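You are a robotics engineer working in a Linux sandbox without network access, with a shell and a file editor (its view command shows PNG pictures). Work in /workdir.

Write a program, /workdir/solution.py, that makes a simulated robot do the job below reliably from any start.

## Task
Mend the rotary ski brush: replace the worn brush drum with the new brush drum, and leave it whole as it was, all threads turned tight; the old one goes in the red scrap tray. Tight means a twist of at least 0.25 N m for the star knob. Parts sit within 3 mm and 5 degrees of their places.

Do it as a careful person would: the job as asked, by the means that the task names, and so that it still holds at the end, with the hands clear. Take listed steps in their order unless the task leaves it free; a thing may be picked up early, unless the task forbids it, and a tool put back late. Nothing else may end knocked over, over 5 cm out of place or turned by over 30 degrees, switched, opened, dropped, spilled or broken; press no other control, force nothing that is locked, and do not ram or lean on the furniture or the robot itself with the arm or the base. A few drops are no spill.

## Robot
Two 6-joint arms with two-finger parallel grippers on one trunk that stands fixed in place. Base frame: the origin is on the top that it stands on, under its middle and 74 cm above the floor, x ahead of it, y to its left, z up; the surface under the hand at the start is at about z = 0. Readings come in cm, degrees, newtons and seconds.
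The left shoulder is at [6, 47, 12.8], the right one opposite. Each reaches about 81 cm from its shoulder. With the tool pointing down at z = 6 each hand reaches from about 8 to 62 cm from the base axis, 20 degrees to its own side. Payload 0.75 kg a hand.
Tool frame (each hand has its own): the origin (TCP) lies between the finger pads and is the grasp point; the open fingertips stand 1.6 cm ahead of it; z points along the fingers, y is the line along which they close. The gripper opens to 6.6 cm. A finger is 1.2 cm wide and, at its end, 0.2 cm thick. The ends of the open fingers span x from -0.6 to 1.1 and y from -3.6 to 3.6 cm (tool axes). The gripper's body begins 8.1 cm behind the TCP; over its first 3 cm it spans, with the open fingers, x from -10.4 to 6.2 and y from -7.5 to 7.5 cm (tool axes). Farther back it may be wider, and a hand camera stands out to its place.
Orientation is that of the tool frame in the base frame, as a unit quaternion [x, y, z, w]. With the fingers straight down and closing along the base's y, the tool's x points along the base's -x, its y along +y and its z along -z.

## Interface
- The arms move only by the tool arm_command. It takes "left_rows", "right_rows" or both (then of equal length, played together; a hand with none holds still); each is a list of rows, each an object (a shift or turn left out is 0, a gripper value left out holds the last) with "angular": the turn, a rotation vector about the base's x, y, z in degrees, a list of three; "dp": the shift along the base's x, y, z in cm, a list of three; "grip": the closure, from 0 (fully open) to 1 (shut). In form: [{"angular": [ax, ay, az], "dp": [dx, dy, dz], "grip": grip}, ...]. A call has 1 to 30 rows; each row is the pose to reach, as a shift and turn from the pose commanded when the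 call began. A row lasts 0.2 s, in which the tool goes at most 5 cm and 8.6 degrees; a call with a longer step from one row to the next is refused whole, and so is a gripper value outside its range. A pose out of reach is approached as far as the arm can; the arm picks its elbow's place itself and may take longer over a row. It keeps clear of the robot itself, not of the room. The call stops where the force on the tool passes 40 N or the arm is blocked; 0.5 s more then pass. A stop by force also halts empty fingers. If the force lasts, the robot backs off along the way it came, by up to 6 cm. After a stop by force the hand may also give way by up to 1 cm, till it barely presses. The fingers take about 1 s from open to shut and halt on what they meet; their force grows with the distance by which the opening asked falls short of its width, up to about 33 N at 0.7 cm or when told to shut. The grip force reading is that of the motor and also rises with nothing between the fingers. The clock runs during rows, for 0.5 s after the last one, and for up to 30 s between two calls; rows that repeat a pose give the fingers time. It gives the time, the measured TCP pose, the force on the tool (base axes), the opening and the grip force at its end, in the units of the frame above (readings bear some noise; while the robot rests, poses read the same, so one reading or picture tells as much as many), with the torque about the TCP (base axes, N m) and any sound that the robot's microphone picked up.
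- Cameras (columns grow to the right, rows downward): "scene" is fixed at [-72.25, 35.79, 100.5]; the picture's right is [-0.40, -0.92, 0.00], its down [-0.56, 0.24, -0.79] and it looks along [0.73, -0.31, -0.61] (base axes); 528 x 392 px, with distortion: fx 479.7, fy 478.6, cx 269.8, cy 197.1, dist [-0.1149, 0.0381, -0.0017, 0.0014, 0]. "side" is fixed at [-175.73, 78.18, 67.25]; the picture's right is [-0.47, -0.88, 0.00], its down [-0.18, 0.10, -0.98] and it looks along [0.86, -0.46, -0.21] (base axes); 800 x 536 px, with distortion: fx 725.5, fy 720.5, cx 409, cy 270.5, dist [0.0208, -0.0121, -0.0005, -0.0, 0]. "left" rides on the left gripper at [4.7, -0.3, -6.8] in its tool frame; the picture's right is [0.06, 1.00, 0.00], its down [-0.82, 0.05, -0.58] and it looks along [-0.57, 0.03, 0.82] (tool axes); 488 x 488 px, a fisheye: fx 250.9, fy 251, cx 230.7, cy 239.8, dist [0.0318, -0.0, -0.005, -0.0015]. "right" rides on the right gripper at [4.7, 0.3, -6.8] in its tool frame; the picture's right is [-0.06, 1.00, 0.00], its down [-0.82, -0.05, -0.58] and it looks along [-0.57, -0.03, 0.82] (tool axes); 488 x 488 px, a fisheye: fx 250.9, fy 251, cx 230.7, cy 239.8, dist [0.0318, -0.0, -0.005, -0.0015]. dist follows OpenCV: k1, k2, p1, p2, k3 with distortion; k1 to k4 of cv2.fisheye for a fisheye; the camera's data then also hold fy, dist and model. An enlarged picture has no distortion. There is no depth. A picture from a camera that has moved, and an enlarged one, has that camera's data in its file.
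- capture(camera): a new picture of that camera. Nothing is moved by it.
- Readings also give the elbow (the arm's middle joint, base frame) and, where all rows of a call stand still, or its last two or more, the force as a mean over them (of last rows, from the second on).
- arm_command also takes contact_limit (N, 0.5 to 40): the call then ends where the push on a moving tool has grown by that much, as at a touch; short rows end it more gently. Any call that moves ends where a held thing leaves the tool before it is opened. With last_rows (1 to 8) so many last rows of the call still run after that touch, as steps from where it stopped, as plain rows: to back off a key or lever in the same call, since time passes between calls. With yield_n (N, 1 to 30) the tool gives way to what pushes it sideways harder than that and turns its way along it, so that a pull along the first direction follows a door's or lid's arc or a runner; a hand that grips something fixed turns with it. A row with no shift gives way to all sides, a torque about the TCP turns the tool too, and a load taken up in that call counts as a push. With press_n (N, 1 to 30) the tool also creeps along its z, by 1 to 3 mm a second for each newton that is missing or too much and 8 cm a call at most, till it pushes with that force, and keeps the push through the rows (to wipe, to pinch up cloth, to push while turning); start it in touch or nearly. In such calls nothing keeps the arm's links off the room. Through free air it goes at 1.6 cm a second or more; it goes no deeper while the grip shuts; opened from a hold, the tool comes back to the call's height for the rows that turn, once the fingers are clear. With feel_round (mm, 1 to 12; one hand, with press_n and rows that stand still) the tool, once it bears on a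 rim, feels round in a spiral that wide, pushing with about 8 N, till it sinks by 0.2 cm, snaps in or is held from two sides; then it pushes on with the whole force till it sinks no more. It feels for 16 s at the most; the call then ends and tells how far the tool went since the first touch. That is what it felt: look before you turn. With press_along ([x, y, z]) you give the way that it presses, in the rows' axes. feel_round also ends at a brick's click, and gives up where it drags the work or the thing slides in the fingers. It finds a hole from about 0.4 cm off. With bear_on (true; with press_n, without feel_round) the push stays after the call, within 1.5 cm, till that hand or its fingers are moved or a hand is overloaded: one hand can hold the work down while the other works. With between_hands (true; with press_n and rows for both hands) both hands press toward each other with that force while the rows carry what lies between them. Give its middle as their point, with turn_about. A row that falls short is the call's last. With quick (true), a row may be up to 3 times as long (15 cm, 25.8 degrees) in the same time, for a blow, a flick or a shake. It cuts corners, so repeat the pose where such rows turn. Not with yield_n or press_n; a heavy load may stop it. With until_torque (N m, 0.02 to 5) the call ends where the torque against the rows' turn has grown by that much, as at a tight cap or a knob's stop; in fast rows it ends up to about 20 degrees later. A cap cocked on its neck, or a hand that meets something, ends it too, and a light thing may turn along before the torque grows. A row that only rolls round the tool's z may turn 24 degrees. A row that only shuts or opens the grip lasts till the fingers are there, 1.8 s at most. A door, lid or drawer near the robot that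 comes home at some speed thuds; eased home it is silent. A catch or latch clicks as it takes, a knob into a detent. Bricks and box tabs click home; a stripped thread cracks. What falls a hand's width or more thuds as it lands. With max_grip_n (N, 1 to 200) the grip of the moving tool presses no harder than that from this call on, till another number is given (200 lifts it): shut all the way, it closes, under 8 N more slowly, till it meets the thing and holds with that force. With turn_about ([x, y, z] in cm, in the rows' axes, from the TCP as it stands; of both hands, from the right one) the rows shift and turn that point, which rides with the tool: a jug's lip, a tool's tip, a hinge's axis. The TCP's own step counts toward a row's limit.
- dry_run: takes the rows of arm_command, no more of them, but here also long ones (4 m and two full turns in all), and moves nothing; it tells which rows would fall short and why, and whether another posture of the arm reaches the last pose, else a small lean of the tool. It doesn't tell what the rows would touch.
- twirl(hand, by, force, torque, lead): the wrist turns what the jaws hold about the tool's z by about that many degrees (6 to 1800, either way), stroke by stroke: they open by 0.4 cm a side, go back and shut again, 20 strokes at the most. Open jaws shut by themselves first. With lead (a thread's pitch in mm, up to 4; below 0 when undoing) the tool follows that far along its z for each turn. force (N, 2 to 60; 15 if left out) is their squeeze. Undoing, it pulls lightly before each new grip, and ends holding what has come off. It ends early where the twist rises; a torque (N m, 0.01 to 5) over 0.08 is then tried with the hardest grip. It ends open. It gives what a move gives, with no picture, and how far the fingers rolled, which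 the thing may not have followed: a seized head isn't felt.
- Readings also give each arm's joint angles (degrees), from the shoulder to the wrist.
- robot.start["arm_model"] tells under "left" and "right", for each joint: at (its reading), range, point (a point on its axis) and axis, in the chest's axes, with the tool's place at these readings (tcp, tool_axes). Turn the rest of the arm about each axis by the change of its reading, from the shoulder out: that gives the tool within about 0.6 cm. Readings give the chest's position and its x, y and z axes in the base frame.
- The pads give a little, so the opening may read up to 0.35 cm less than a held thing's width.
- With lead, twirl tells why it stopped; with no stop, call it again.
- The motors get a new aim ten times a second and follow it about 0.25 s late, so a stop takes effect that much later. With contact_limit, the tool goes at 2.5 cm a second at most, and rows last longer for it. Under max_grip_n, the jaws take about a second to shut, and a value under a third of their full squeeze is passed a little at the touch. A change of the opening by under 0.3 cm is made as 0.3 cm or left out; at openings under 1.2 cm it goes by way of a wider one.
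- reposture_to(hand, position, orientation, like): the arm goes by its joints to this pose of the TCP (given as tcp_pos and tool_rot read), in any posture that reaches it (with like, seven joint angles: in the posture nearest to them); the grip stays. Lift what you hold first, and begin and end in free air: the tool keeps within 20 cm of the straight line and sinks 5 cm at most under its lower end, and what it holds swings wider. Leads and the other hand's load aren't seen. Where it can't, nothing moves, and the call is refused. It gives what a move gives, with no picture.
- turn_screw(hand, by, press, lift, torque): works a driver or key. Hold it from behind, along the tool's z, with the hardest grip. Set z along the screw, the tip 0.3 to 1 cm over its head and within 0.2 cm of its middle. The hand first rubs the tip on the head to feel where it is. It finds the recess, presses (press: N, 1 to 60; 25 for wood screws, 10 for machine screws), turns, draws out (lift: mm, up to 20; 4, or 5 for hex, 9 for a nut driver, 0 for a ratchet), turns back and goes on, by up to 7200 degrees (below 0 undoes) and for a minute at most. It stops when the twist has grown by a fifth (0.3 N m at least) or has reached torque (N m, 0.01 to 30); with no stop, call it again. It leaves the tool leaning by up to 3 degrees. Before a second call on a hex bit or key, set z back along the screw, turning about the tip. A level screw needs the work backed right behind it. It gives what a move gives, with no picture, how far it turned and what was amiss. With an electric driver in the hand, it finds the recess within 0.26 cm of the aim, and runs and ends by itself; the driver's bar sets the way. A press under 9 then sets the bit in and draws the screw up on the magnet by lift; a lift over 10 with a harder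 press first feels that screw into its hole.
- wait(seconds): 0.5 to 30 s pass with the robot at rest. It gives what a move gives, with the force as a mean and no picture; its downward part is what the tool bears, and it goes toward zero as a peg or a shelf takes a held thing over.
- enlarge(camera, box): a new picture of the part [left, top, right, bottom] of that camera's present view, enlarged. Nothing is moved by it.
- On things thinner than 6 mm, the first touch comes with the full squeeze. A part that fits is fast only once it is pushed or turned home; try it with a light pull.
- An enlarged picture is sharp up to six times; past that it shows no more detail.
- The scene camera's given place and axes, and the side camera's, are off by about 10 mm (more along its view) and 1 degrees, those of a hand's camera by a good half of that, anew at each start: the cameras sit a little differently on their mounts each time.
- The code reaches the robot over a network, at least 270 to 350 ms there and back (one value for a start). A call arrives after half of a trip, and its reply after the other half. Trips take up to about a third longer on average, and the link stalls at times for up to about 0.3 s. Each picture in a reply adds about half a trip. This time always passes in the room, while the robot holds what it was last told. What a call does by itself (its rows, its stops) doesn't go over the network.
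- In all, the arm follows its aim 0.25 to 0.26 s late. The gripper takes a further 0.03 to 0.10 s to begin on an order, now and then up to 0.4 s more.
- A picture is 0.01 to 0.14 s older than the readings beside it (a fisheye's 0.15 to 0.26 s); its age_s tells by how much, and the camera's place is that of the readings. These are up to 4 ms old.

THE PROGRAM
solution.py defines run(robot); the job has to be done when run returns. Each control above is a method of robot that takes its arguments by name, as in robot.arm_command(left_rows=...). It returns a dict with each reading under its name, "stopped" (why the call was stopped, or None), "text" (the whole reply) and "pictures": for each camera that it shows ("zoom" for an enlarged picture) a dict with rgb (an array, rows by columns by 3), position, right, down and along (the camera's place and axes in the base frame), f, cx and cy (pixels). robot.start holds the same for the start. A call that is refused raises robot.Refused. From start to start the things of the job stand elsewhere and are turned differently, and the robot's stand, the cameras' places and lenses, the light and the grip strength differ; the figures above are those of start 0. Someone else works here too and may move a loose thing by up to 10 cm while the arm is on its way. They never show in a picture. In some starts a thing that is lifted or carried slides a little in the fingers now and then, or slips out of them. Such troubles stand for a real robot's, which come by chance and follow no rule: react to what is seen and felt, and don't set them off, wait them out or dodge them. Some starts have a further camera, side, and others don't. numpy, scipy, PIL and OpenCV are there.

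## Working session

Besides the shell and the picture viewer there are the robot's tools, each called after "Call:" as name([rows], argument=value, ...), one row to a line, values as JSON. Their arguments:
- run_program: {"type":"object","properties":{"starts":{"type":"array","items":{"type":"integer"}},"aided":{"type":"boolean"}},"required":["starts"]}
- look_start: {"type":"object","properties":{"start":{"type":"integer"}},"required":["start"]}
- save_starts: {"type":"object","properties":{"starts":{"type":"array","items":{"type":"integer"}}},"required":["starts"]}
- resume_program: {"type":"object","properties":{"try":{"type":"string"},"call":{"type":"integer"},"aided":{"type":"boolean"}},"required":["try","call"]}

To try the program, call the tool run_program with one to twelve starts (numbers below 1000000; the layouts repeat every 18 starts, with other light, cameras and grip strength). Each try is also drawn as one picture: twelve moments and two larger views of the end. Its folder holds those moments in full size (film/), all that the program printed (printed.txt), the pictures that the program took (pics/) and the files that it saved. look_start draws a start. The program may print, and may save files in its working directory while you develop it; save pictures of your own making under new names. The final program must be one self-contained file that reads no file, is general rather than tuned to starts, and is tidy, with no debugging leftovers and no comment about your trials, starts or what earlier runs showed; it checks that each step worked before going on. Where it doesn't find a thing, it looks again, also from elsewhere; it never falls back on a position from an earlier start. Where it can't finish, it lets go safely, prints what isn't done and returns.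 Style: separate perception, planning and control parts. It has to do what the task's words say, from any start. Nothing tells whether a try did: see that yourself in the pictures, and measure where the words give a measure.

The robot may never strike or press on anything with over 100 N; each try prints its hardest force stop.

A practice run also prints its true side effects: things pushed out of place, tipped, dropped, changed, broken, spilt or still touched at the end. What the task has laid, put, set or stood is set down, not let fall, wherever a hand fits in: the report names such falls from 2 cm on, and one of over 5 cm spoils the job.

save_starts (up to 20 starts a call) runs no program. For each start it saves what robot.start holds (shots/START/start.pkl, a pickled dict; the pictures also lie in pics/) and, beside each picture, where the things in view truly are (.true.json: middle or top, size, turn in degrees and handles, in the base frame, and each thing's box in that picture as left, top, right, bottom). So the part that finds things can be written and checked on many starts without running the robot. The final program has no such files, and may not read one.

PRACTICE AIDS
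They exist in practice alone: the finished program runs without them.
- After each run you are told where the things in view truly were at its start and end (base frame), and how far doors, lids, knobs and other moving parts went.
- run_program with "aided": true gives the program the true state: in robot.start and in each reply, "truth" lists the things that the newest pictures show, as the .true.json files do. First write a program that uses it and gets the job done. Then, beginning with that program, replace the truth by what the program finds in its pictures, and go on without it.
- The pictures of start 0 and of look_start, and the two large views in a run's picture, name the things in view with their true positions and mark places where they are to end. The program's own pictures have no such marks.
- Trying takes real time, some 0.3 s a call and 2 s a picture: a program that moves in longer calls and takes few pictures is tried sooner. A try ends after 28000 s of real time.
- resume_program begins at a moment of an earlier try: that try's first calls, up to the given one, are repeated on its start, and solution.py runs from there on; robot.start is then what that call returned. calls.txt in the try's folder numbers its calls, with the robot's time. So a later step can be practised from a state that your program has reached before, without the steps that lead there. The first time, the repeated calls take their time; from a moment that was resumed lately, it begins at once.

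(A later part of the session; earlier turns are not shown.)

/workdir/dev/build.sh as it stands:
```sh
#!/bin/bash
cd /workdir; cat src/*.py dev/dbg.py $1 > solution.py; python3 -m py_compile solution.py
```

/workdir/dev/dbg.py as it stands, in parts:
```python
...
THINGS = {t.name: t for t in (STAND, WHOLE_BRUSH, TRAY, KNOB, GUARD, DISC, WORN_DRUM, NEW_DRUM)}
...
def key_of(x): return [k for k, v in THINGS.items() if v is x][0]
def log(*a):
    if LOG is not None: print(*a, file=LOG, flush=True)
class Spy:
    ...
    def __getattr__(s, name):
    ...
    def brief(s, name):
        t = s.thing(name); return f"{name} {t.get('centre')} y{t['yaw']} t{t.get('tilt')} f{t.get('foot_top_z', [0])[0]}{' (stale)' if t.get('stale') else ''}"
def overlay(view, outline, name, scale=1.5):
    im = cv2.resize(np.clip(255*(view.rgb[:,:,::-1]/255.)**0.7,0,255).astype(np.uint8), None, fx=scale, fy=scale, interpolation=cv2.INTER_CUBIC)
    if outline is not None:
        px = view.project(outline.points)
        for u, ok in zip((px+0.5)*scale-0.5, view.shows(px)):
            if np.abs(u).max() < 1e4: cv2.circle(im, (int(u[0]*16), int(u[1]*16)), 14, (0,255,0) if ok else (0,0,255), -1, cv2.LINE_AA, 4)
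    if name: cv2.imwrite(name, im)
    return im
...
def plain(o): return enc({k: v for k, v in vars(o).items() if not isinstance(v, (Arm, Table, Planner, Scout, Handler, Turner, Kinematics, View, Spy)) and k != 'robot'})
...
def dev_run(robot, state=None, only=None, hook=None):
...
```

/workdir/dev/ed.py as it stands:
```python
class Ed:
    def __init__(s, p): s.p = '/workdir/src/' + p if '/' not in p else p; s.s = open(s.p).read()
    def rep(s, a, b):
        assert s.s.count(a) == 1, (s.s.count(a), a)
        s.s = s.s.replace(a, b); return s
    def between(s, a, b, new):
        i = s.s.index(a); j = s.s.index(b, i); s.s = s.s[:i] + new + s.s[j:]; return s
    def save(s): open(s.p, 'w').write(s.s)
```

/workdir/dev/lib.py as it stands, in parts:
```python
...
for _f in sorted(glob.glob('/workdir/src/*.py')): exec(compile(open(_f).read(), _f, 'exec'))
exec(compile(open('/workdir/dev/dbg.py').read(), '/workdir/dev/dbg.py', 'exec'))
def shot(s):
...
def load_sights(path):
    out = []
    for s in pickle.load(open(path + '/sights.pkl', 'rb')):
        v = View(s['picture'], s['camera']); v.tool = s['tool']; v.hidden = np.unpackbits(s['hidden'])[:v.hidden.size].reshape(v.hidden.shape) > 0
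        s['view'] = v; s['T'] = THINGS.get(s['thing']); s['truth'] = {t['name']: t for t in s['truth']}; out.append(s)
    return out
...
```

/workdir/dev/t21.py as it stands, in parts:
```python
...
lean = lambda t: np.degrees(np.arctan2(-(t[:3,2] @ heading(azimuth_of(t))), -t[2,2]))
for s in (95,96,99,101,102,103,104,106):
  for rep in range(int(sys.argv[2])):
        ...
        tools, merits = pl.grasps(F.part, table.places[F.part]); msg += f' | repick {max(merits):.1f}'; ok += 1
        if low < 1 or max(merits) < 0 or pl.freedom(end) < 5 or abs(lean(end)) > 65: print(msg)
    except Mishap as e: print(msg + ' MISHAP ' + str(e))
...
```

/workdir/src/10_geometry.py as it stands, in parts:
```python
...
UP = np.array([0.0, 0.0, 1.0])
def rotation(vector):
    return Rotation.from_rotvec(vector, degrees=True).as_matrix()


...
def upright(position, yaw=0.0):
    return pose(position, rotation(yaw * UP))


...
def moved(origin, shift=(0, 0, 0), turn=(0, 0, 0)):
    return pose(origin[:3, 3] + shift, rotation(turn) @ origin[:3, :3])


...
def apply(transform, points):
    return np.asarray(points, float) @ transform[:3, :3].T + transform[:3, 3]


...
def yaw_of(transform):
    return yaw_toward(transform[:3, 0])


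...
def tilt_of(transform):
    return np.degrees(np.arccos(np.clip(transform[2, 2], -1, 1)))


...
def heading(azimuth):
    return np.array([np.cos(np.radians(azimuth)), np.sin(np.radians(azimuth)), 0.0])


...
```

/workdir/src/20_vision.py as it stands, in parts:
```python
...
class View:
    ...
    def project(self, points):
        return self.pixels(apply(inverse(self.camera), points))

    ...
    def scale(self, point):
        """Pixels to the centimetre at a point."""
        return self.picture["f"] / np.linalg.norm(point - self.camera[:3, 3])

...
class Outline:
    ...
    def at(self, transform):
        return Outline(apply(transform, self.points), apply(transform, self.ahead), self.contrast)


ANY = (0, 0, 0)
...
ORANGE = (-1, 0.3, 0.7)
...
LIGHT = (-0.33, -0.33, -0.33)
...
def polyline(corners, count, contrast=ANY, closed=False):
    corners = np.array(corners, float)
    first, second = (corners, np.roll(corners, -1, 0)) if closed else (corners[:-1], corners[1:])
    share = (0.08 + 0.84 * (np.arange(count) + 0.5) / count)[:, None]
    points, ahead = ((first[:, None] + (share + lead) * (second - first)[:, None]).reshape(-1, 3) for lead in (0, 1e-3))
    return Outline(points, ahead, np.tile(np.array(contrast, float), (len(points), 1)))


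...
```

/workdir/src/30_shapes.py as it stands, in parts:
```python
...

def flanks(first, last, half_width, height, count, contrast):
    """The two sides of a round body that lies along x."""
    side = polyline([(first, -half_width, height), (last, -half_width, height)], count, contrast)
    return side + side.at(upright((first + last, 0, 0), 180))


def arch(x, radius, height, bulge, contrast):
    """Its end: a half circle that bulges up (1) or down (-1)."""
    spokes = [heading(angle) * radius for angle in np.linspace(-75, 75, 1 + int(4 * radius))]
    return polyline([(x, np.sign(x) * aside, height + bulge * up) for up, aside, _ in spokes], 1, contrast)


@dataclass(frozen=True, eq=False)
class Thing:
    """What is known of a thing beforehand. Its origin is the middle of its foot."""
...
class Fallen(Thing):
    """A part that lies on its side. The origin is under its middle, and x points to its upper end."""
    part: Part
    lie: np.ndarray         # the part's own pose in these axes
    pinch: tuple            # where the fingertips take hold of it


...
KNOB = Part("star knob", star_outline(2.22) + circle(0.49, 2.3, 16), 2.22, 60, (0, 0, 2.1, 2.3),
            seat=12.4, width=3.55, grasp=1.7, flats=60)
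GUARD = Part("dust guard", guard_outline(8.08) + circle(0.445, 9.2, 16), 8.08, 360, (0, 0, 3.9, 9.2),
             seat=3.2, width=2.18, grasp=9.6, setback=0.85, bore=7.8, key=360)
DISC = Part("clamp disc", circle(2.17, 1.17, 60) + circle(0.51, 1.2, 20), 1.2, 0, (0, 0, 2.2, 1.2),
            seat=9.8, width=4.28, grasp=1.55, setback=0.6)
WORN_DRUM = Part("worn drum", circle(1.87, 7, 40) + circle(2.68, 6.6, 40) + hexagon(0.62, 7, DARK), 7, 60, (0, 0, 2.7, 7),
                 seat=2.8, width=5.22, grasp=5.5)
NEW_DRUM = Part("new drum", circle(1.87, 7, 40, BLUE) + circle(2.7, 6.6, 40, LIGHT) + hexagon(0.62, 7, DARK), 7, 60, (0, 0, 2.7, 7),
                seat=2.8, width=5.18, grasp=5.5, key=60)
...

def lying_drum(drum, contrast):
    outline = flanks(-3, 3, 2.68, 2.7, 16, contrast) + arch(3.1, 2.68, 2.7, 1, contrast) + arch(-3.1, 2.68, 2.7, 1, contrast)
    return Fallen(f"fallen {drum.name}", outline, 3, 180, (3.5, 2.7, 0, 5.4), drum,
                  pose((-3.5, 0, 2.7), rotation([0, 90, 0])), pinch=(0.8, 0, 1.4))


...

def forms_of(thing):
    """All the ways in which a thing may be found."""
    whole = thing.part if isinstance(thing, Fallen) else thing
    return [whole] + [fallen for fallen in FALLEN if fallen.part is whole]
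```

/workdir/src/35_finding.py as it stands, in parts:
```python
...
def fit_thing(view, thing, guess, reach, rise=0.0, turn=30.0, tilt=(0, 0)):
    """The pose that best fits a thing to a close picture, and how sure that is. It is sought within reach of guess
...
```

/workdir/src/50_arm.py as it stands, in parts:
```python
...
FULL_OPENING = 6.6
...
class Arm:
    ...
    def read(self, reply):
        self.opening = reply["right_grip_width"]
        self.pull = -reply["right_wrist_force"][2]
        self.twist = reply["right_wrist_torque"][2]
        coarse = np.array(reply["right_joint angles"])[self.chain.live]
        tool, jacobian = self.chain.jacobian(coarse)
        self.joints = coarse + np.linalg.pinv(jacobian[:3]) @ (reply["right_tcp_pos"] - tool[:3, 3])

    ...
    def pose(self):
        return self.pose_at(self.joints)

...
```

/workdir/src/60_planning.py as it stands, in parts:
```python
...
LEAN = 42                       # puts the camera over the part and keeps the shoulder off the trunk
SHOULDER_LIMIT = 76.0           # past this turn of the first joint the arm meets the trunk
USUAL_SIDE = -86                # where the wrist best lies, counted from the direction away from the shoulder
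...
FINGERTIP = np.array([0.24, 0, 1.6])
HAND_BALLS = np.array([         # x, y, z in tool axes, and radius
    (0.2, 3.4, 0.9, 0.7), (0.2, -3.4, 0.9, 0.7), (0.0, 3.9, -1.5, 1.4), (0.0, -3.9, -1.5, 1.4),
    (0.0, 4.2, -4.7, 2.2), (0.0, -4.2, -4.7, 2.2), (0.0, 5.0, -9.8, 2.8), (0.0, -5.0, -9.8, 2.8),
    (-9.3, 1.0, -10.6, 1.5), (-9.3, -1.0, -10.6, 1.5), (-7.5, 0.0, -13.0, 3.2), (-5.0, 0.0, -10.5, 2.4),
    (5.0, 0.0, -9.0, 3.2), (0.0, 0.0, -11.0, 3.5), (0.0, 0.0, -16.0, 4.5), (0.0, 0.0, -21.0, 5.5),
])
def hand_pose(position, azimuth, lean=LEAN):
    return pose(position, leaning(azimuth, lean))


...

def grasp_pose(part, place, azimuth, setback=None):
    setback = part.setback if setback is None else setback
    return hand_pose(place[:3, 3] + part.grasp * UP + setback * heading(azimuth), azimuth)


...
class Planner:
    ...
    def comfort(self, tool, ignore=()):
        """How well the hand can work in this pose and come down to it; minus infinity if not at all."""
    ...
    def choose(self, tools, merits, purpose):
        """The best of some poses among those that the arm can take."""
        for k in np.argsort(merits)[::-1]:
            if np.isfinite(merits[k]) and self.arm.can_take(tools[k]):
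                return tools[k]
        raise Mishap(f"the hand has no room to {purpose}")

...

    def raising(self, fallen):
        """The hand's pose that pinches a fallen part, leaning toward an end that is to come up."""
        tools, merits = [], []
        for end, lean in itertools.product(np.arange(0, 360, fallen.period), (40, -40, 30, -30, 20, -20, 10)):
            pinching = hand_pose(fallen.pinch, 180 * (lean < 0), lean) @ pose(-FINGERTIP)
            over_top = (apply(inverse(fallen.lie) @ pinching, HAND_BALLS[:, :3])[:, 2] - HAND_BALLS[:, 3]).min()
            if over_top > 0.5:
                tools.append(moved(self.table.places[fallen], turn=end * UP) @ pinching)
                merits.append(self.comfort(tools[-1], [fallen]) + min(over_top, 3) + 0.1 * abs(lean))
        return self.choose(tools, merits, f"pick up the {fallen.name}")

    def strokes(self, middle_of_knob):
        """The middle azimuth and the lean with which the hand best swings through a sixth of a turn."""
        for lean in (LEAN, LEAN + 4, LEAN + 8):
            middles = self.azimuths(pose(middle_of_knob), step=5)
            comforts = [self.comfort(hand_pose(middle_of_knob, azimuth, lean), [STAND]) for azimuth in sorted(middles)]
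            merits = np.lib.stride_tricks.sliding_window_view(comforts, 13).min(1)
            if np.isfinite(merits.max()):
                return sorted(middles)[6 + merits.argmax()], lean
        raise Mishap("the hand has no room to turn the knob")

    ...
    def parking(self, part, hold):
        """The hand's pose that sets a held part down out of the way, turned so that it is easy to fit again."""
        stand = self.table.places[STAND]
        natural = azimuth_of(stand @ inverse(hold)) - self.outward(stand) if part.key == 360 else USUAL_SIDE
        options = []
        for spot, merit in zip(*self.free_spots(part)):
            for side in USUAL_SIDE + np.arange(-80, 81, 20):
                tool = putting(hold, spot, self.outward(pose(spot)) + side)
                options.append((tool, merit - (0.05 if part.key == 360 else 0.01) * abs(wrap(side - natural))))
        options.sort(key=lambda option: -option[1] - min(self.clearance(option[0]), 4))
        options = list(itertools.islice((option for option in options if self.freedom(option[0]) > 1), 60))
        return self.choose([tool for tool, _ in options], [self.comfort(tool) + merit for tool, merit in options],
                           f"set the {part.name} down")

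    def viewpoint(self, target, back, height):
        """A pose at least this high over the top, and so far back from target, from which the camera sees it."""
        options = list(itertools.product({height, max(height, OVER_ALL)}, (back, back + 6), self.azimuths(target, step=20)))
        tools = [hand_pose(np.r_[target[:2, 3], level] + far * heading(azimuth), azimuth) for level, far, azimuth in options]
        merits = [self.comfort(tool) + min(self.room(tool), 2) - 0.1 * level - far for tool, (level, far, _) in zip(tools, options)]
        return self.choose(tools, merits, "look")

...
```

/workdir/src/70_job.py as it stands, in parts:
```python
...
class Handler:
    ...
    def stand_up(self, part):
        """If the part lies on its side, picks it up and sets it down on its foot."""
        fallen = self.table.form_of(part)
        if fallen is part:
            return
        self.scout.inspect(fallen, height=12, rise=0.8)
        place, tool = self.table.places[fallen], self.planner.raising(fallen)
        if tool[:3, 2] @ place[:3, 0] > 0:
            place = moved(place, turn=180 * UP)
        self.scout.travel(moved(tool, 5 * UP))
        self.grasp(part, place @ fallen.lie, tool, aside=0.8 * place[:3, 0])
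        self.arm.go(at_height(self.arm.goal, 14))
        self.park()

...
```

```bash
cd /workdir; cut -c1-215 runs/034_start95/log.txt | head -70
```

```text
[327 0] recover 
   ** MOVED 328 arm_command dust guard [42.0, -49.6, 4.6] -> [14.4, -31.7, 2.4] yaw -124.0 -19.0 tilt 84
   >> 328 ['heard: thud']
    [328 607.6] follow  4 1  p[ 23.12 -27.25  24.83] az-40 err[-0.07 -0.01  0.14] w3.64 F[1.8, 0.0, -1.9] Tz0.07 
    [329 609.1] grip 7  p[ 23.03 -27.24  24.91] az-40 err[-0.16 -0.01  0.23] w6.6 F[-0.7, -1.4, -2.0] Tz0.0 
[329 609.1] look_for dust guard 
 [329 609.1] inspect stand
    [331 612.5] follow  7  p[ 10.78 -16.59  19.23] az-0 err[-0.33  0.17  0.73] w6.6 F[-3.9, -5.5, -1.0] Tz-0.03 
   sight#0 stand q0.92 [ 11.08 -16.79   0.15] y-46.3 t0.0 d [-0.03 -0.03 -0.01] | stand [10.6, -16.3, 6.6] y-45.0 t0 f0.0 0.2s 
   sight#1 dust guard q0.20 [ 11.   -16.74   2.13] y-48.1 t0.0 d [-0.08  0.04 -1.07] | dust guard [14.4, -31.7, 2.4] y-19.0 t84 f-0.8 0.7s NONE
 [333 612.5] search dust guard
    [335 617.9] follow    p[ 23.19 -27.02  30.31] az-40 err[-0.01  0.21  0.31] w6.6 F[0.2, 0.5, -4.6] Tz0.03 
   find dust guard [(14.8, -32.3, -111), (-14.6, -28.5, -8), (29.2, -18.8, 108), (11.3, -30.8, -113)] | dust guard [14.4, -31.7, 2.4] y-19.0 t84 f-0.8 1.1s
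    [338 622.3] follow    p[ 17.79 -34.85  22.45] az-40 err[-0.1  -0.02  0.45] w6.6 F[4.9, 2.3, 3.1] Tz0.0 
   sight#2 dust guard q0.15 [ 16.32 -33.2    1.04] y44.0 t0.0 d [ 1.49 -0.94  0.54] | dust guard [14.4, -31.7, 2.4] y-19.0 t84 f-0.8 5.7s NONE
   sight#3 F0 q0.38 [ 15.25 -32.04   1.45] y-20.5 t0.0 d [0.42 0.22 0.95] | fallen dust guard [14.4, -31.7, 2.4] y-19.0 t84 f-0.8 4.7s NONE
   sight#4 F1 q0.59 [ 14.52 -32.23   0.8 ] y-110.6 t0.0 d [-0.3   0.03  0.3 ] | fallen dust guard [14.4, -31.7, 2.4] y-19.0 t84 f-0.8 3.9s 
 [339 622.3] inspect stand
    [341 640.6] follow  7  p[ 11.2  -16.82  18.16] az-0 err[ 0.12 -0.03 -0.34] w6.6 F[-3.0, -6.7, -2.0] Tz0.06 
   sight#5 stand q0.92 [ 11.09 -16.77   0.17] y-46.3 t0.0 d [0.01 0.02 0.02] | stand [10.6, -16.3, 6.6] y-45.0 t0 f0.0 0.2s 
==== step 7 at call 342
[342 640.6] fit dust guard
 [342 640.6] stand_up dust guard
 [342 640.6] inspect fallen dust guard
    [344 644.6] follow  7  p[ 14.19 -32.22  11.88] az-20 err[-0.33  0.01 -0.12] w6.6 F[4.5, 3.7, -0.2] Tz-0.06 
   sight#6 F1 q0.62 [ 14.46 -32.23   0.43] y-109.5 t0.0 d [-0.06 -0.   -0.37] | fallen dust guard [14.4, -31.7, 2.4] y-19.0 t84 f-0.8 0.5s 
!!!! MISHAP 345 644.6 the hand has no room to pick up the fallen dust guard p[ 14.19 -32.22  11.88] az-20 err[-0.33  0.01 -0.12] w6.6 F[4.5, 3.7, -0.2] Tz-0.06
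[345 644.6] recover 
    [346 647.3] follow  7 1  p[ 14.21 -32.32  18.99] az-20 err[ 0.01 -0.11 -0.01] w6.6 F[-1.4, -0.7, -4.0] Tz0.05 
    [347 648.4] grip 7  p[ 14.28 -32.32  19.08] az-20 err[ 0.09 -0.1   0.08] w6.6 F[-1.3, -0.7, -3.7] Tz0.05 
 [347 648.4] inspect stand
    [349 651.7] follow  7  p[ 11.16 -16.62  18.05] az-0 err[ 0.07  0.14 -0.45] w6.6 F[-2.8, -6.5, -2.3] Tz0.11 
   sight#7 stand q0.92 [ 11.1  -16.79   0.14] y-46.3 t0.0 d [ 0.01 -0.02 -0.02] | stand [10.6, -16.3, 6.6] y-45.0 t0 f0.0 0.2s 
[350 651.7] fit dust guard
 [350 651.7] stand_up dust guard
 [350 651.7] inspect fallen dust guard
    [352 655.6] follow  7  p[ 14.48 -32.14  12.73] az-20 err[0.02 0.09 0.73] w6.6 F[0.4, 0.8, 3.1] Tz-0.09 
   sight#8 F1 q0.56 [ 14.48 -32.29   0.22] y-109.8 t0.0 d [ 0.02 -0.06 -0.21] | fallen dust guard [14.4, -31.7, 2.4] y-19.0 t84 f-0.8 0.5s NONE
 [353 655.6] search fallen dust guard
    [355 659.7] follow    p[ 14.93 -32.18  30.01] az-40 err[0.47 0.05 0.01] w6.6 F[-0.4, 0.4, -4.8] Tz0.01 
   find dust guard [(14.3, -32.4, -110), (29.1, -22.7, -164), (-10.6, 1.5, -180), (29.0, -26.0, 26)] | dust guard [14.4, -31.7, 2.4] y-19.0 t84 f-0.8 1.9s
    [358 664.9] follow    p[ 17.26 -35.15  22.09] az-40 err[-0.14 -0.14  0.09] w6.6 F[0.4, 1.6, 3.8] Tz-0.03 
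   sight#9 dust guard q0.17 [ 16.42 -33.41   1.07] y50.8 t0.0 d [ 2.09 -0.96  0.57] | dust guard [14.4, -31.7, 2.4] y-19.0 t84 f-0.8 6.2s NONE
   sight#10 F0 q0.36 [ 15.17 -32.08   1.23] y-20.4 t0.0 d [0.83 0.36 0.73] | fallen dust guard [14.4, -31.7, 2.4] y-19.0 t84 f-0.8 5.0s NONE
   sight#11 F1 q0.59 [ 14.5  -32.24   0.79] y-110.5 t0.0 d [0.17 0.21 0.29] | fallen dust guard [14.4, -31.7, 2.4] y-19.0 t84 f-0.8 3.8s 
    [361 683.3] follow  7  p[ 14.23 -32.49  11.92] az-20 err[-0.27 -0.25 -0.08] w6.6 F[1.7, -0.1, 4.2] Tz-0.06 
   sight#12 F1 q0.60 [ 14.48 -32.29   0.29] y-109.6 t0.0 d [-0.03 -0.05 -0.5 ] | fallen dust guard [14.4, -31.7, 2.4] y-19.0 t84 f-0.8 0.5s 
!!!! MISHAP 362 683.3 the hand has no room to pick up the fallen dust guard p[ 14.23 -32.49  11.92] az-20 err[-0.27 -0.25 -0.08] w6.6 F[1.7, -0.1, 4.2] Tz-0.06
[362 683.3] recover 
    [363 686.1] follow  7 1  p[ 14.12 -32.48  18.93] az-20 err[-0.11  0.01 -0.07] w6.6 F[-0.7, -0.1, -3.1] Tz0.07 
    [364 687.3] grip 7  p[ 14.14 -32.49  18.99] az-20 err[-0.09 -0.   -0.01] w6.6 F[0.1, -0.6, -3.9] Tz0.01 
 [364 687.3] inspect stand
    [366 690.4] follow  7  p[ 11.31 -16.25  17.9 ] az-0 err[ 0.21  0.54 -0.6 ] w6.6 F[-3.5, -5.8, -1.6] Tz0.1 
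   sight#13 stand q0.92 [ 11.08 -16.75   0.13] y-46.3 t0.0 d [-0.02  0.03 -0.01] | stand [10.6, -16.3, 6.6] y-45.0 t0 f0.0 0.2s 
[367 690.4] fit dust guard
 [367 690.4] stand_up dust guard
 [367 690.4] inspect fallen dust guard
    [369 694.5] follow  7  p[ 14.13 -32.17  12.37] az-20 err[-0.35  0.12  0.37] w6.6 F[3.5, 3.6, -0.1] Tz-0.06 
   sight#14 F1 q0.60 [ 14.47 -32.23   0.48] y-109.6 t0.0 d [-0.01  0.06  0.19] | fallen dust guard [14.4, -31.7, 2.4] y-19.0 t84 f-0.8 0.6s 
!!!! MISHAP 370 694.5 the hand has no room to pick up the fallen dust guard p[ 14.13 -32.17  12.37] az-20 err[-0.35  0.12  0.37] w6.6 F[3.5, 3.6, -0.1] Tz-0.06
[370 694.5] recover 
    [371 697.3] follow  7 1  p[ 14.16 -32.06  18.92] az-20 err[ 0.03  0.11 -0.08] w6.6 F[-0.7, -0.8, -3.9] Tz0.05 
    [372 698.5] grip 7  p[ 14.16 -32.06  18.96] az-20 err[ 0.03  0.11 -0.04] w6.6 F[0.4, 0.8, -3.9] Tz0.05 
 [372 698.5] inspect stand
    [374 701.5] follow  7  p[ 11.16 -16.64  18.11] az-0 err[ 0.09  0.12 -0.39] w6.6 F[-3.0, -6.9, -1.6] Tz0.13 
   sight#15 stand q0.92 [ 11.09 -16.74   0.16] y-46.4 t0.0 d [0.01 0.01 0.03] | stand [10.6, -16.3, 6.6] y-45.0 t0 f0.0 0.1s 
[375 701.5] fit dust guard
 [375 701.5] stand_up dust guard
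 [375 701.5] inspect fallen dust guard
    [377 705.4] follow  7  p[ 14.24 -32.26  12.37] az-20 err[-0.23 -0.03  0.37] w6.6 F[0.4, 1.4, 3.0] Tz-0.07 
```

```bash
cd /workdir; cat > dev/t23.py <<'EOF'
exec(open('/workdir/dev/lib.py').read())
S = load_sights('runs/'+sys.argv[1]); ims = []
for a in sys.argv[2:]:
    k, _, name = a.partition(':'); s = S[int(k)]; T = THINGS[name] if name else s['T']; v = s['view']
    f, q = fit_thing(v, T, s['found'] if name or s['q'] > 0.5 else s['guess'], **dict(s['k'], turn=min(s['k'].get('turn', 30), 30)))
    print(k, key_of(T), round(q, 2), f[:3,3], round(yaw_of(f), 1))
    c = v.project(apply(f, T.face*UP)); R = int(1.25*T.radius*v.scale(apply(f, T.face*UP)))
    im = overlay(v, T.outline.at(f), None, 2); M = np.float32([[150/R, 0, 300-c[0]*300/R], [0, 150/R, 300-c[1]*300/R]])
    ims.append(cv2.warpAffine(im, M, (600, 600), flags=cv2.INTER_AREA))
n = min(len(ims), 3)
while len(ims) % n: ims.append(ims[0]*0)
cv2.imwrite('tmp/m.png', np.vstack([np.hstack(ims[i:i+n]) for i in range(0, len(ims), n)]))
EOF
python3 dev/t23.py 034_start95 4 6; grep -n "" runs/032_start95/calls.txt | sed -n 324,331p | cut -c1-150
```

```text
4 F1 0.58 [ 14.52 -32.22   0.79] -110.6
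6 F1 0.59 [ 14.47 -32.27   0.29] -109.6
324:324 600.0 s dry_run
325:325 600.7 s dry_run
326:326 603.5 s arm_command
327:327 605.4 s wait
328:328 607.1 s arm_command
329:329 608.7 s arm_command
330:330 609.2 s dry_run
331:331 612.9 s arm_command
```

View /workdir/tmp/m.png

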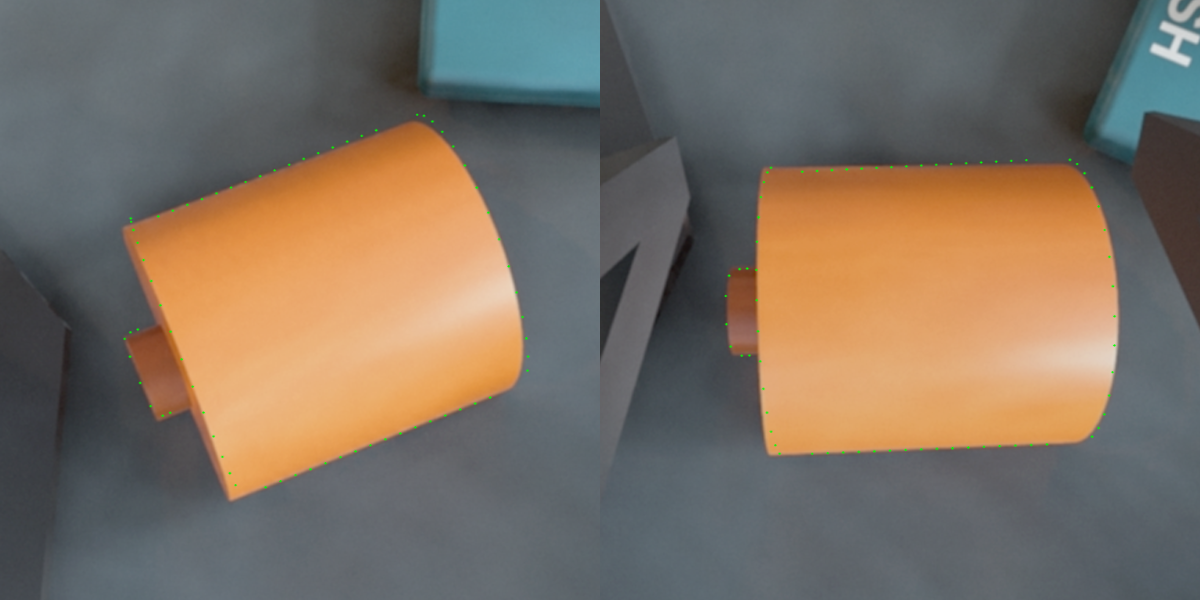

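```bash
cd /workdir; cat > tmp/p.py <<'EOF'
import sys; sys.path.insert(0, '/workdir/dev')
from ed import Ed
e = Ed('30_shapes.py')
e.between('def flanks(', '@dataclass(frozen=True, eq=False)\nclass Thing', '''def flanks(first, last, half_width, height, count, contrast):
    """The two sides of a round body that lies along x."""
    side = polyline([(first, -half_width, height), (last, -half_width, height)], count, contrast)
    return side + side.at(upright((first + last, 0, 0), 180))


def arch(x, radius, bulge, contrast):
    """Its end: a half circle that bulges up (1) or down (-1)."""
    spokes = [heading(angle) * radius for angle in np.linspace(-75, 75, 1 + int(5 * radius))]
    return polyline([(x, np.sign(x) * aside, bulge * up) for up, aside, _ in spokes], 1, contrast)


''')
e.rep("    pinch: tuple            # where the fingertips take hold of it", "    pinch: tuple            # how far from its foot the fingertips take hold of it, and how far past its axis")
e.between('def lying_drum(', 'def forms_of', '''def lying(part, outline, axis, roll, period, pinch):
    """A fallen form. Its outline is given about the middle of its axis, and axis is the pose of that."""
    half_length = part.size[3] / 2
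    lie = axis @ pose((-half_length, 0, 0), rotation([0, 90, 0]) @ rotation(roll * UP))
    return Fallen(f"fallen {part.name}", outline.at(axis), 3.5, period, (half_length, part.radius, 0, 5.4), part, lie, pinch)


def lying_drum(drum, contrast):
    outline = flanks(-3, 3, 2.68, 0.2, 16, contrast) + arch(3.1, 2.68, 1, contrast) + arch(-3.1, 2.68, 1, contrast)
    return lying(drum, outline, pose((0, 0, 2.7)), roll=0, period=180, pinch=(4.3, 1.3))


LYING_HUB = flanks(3.8, 4.6, 1.19, 0, 3, ORANGE) + arch(4.6, 1.19, 1, ORANGE)
TROUGH = (flanks(-4.6, 3.48, 3.87, 0.5, 16, ORANGE) + arch(-4.6, 3.65, -1, ORANGE)
          + polyline([(3.48, -3.84, 0.68), (3.48, -1.5, 1.13)], 6, ORANGE)
          + polyline([(3.48, 1.5, 1.13), (3.48, 3.84, 0.68)], 6, ORANGE))
DOME = flanks(-4.6, 3.48, 3.87, 0.5, 10, ORANGE) + arch(-4.6, 3.9, 1, ORANGE) + arch(3.48, 3.9, 1, ORANGE)
FALLEN = (lying(GUARD, TROUGH + LYING_HUB, pose((0, 0, 3.9)), roll=-90, period=360, pinch=(8.3, 0.45)),
          lying(GUARD, DOME + LYING_HUB, pose((0, 0, 1.17), rotation([0, -6, 0])), roll=90, period=360, pinch=(8.3, 0.45)),
          lying_drum(WORN_DRUM, ANY), lying_drum(NEW_DRUM, LIGHT))


''').save()
e = Ed('60_planning.py')
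e.between('    def raising(', '    def strokes(', '''    def raising(self, fallen):
        """The hand's pose that pinches a fallen part so that a turn of the wrist stands it up."""
        height, depth = fallen.pinch
        tools, merits = [], []
        for end, azimuth, lean in itertools.product(np.arange(0, 360, fallen.period), range(0, 360, 30), STEEP_LEANS):
            stood = hand_pose(height * UP - np.sign(lean) * depth * heading(azimuth), azimuth, lean) @ pose(-FINGERTIP)
            tool = moved(self.table.places[fallen], turn=end * UP) @ fallen.lie @ stood
            if min(over_top(stood), over_top(tool)) > 0.5:
                tools.append(tool)
                merits.append(self.comfort(tool, [fallen]) + min(over_top(stood), 3) - 0.1 * abs(lean) - 4 * abs(tool[2, 1]))
        return self.choose(tools, merits, f"pick up the {fallen.name}")

''')
e.rep('''SHOULDER_LIMIT =''', '''STEEP_LEANS = (50, 60, 70, 80, -50, -60, -70)
SHOULDER_LIMIT =''')
e.rep('STEEP_LEANS = (50, 60, 70, 80, -50, -60, -70)', 'STEEP_LEANS = (50, 60, 70, -50, -60, -70, -80)      # below 0 the camera is underneath')
e.rep('''def grasp_pose(''', '''def over_top(tool):
    """How far the hand stays over the top."""
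    return (apply(tool, HAND_BALLS[:, :3])[:, 2] - HAND_BALLS[:, 3]).min()


def grasp_pose(''').save()
Ed('70_job.py').rep('aside=0.8 * place[:3, 0]', 'aside=1.7 * place[:3, 0]').save()
e = Ed('/workdir/dev/dbg.py')
e.s += '''def dropper(plan, seed=0):
    """Test aid: opens the fingers for a moment during long carries. plan: part -> how many times."""
    def hook(job, robot):
        rng = np.random.default_rng(int(abs(robot.start['right_tcp_pos'][0]) * 1000) + seed); arm = job.arm; plain = robot.__getattr__('arm_command')
        def command(**kw):
            rows = kw['right_rows']; part = arm.load
            if part and plan.get(part, 0) > 0 and len(rows) >= 5 and np.linalg.norm(rows[-1].get('dp', [0,0,0])[:2]) > 8 and rng.random() < 0.7 and tilt_of(arm.pose @ arm.hold) < 20:
                plan[part] -= 1; k = int(rng.integers(1, len(rows) - 1)); rows = [dict(r) for r in rows]
                rows[k]['grip'] = max(0, 1 - (part.width + 0.5) / FULL_OPENING); rows = rows[:k+3] + [rows[min(k+2, len(rows)-1)]] * 3
                plain(right_rows=rows); r = plain(right_rows=[dict(grip=1)]); r['stopped'] = 'dropped'
                log('!!!! TEST DROP', robot.n, 'row', k, robot.brief(part.name)); return r
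            return plain(**kw)
        robot.arm_command = command
    return hook
'''
e.save()
EOF
python3 tmp/p.py; python3 dev/t23.py 034_start95 4 6 14; sed -i 's/for s in (95,96,99,101,102,103,104,106):/for s in (95,96,99,101,102,103,104,106):/; s/if low < 1 or max(merits) < 0 or pl.freedom(end) < 5 or abs(lean(end)) > 65/if low < 1 or max(merits) < 0 or pl.freedom(end) < 5 or abs(tool[2,1]) > 0.1/' dev/t21.py; python3 dev/t21.py 0 5 & python3 dev/t21.py 1 4 > tmp/o3.txt; wait; echo; cat tmp/o3.txt
```

```text
4 F1 0.83 [ 14.5  -32.38   0.59] -110.2
6 F1 0.88 [ 14.45 -32.39   0.27] -110.2
14 F1 0.84 [ 14.46 -32.39   0.3 ] -110.3
95 [ 18.24 -28.43]  169 room 6 pick side 102 lean 12 free 1 clr -0.9 | park [ 35.   -58.92] side -68 lean -80 free 18 low 3.0 j6 -83>151 | repick 2.9
95 [ 14.41 -32.76]  122 room 7 MISHAP the hand has no room to pick up the fallen dust guard
96 [ 21.17 -32.4 ] -111 room 11 pick side 33 lean -34 free 24 clr 4.1 | park [ 39.96 -50.17] side -166 lean 60 free 23 low 3.0 j6 -78>47 | repick 10.5
96 [ 26.77 -40.37]  167 room 8 pick side -39 lean -34 free 11 clr 5.2 | park [ 39.96 -50.17] side -166 lean 60 free 23 low 3.0 j6 79>47 | repick 11.8
101 [ 44.18 -37.32]  110 room 6 pick side -91 lean -44 free 9 clr 4.4 | park [ 36.07 -54.02] side -166 lean 50 free 23 low 3.0 j6 149>92 | repick -4.1
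104 [20.98 -9.01] -119 room 7 pick side -7 lean -34 free 23 clr 1.4 | park [ 44.04 -40.43] side -166 lean 60 free 32 low 3.0 j6 -33>44 | repick 11.0
106 [16.26 -7.14]  150 room 5 MISHAP the hand has no room to pick up the fallen dust guard
106 [ 16.99 -26.25]  145 room 5 MISHAP the hand has no room to pick up the fallen dust guard
37 40

96 [ 12.96 -33.08]  122 room 6 MISHAP the hand has no room to pick up the fallen dust guard
96 [ 21.17 -32.4 ] -111 room 11 pick side 30 lean -14 free 18 clr 2.6 MISHAP the hand has no room to set the dust guard down
96 [ 28.29 -43.43]  -10 room 8 pick side -16 lean 14 free 51 clr 1.3 MISHAP the hand has no room to set the dust guard down
101 [ 27.98 -46.42]  -92 room 8 pick side -81 lean 34 free 39 clr 7.1 | park [ 37.47 -53.59] side -127 lean -50 free 26 low 3.0 j6 46>144 | repick -4.1
101 [ 32.83 -53.45]  -16 room 10 pick side -2 lean 14 free 56 clr 3.3 | park [ 37.52 -55.18] side -108 lean -70 free 22 low 2.9 j6 -1>140 | repick -4.2
102 [ 22.61 -47.72]  -67 room 7 pick side -51 lean 34 free 42 clr 3.6 MISHAP the hand has no room to set the dust guard down
102 [ 30.15 -42.31]    2 room 5 pick side -7 lean 24 free 52 clr 1.3 MISHAP the hand has no room to set the dust guard down
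102 [ 25.88 -45.17]  -77 room 9 pick side -69 lean 34 free 42 clr 5.1 MISHAP the hand has no room to set the dust guard down
103 [ 32.48 -51.44] -123 room 10 pick side -104 lean 14 free 38 clr 2.7 MISHAP the hand has no room to set the dust guard down
103 [ 28.38 -45.95] -111 room 8 pick side -103 lean 14 free 30 clr 4.7 MISHAP the hand has no room to set the dust guard down
104 [ 35.87 -23.84]  -41 room 8 pick side -72 lean 34 free 42 clr 4.3 | park [ 33.46 -63.59] side -107 lean -50 free 34 low 3.0 j6 52>135 | repick -8.6
104 [ 33.92 -21.85]  -13 room 7 pick side -50 lean 14 free 44 clr 4.4 | park [ 33.76 -65.39] side -108 lean -70 free 21 low 3.0 j6 42>139 | repick -12.7
106 [ 26.77 -45.07]  -54 room 11 pick side -49 lean 34 free 51 clr 7.8 MISHAP the hand has no room to set the dust guard down
106 [ 20.53 -34.87]   22 room 8 pick side -15 lean 4 free 37 clr 1.1 | park [ 37.52 -53.05] side -108 lean -80 free 16 low 3.0 j6 14>145 | repick -5.0
106 [ 15.83 -31.3 ] -130 room 9 MISHAP the hand has no room to pick up the fallen dust guard
22 32
```

```bash
cd /workdir; python3 - <<'EOF'
import sys; sys.path.insert(0, '/workdir/dev')
from ed import Ed
Ed('60_planning.py').between('        options = list(itertools.islice', '    def viewpoint', '''        rated = ((tool, merit + self.comfort(tool)) for tool, merit in options)
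        options = list(itertools.islice((option for option in rated if np.isfinite(option[1])), 60))
        return self.choose([tool for tool, _ in options], [merit for _, merit in options], f"set the {part.name} down")

''').save()
Ed('/workdir/dev/dbg.py').rep("if part and plan.get(part, 0) > 0 and", "if part and plan.get(part, 0) > 0 and (part is not KNOB or NEW_DRUM in job.table.stack) and").save()
EOF
cat > dev/main_d.py <<'EOF'
def run(robot):
    def hook(job, spy):
        dropper({GUARD: 2, DISC: 1, WORN_DRUM: 1, NEW_DRUM: 1, KNOB: 2})(job, spy)
        job.turner.tighten = lambda: setattr(job.turner, 'undone', 0)
    dev_run(robot, hook=hook, only=9)
EOF
dev/build.sh dev/main_d.py
```

```text
(no output)
```

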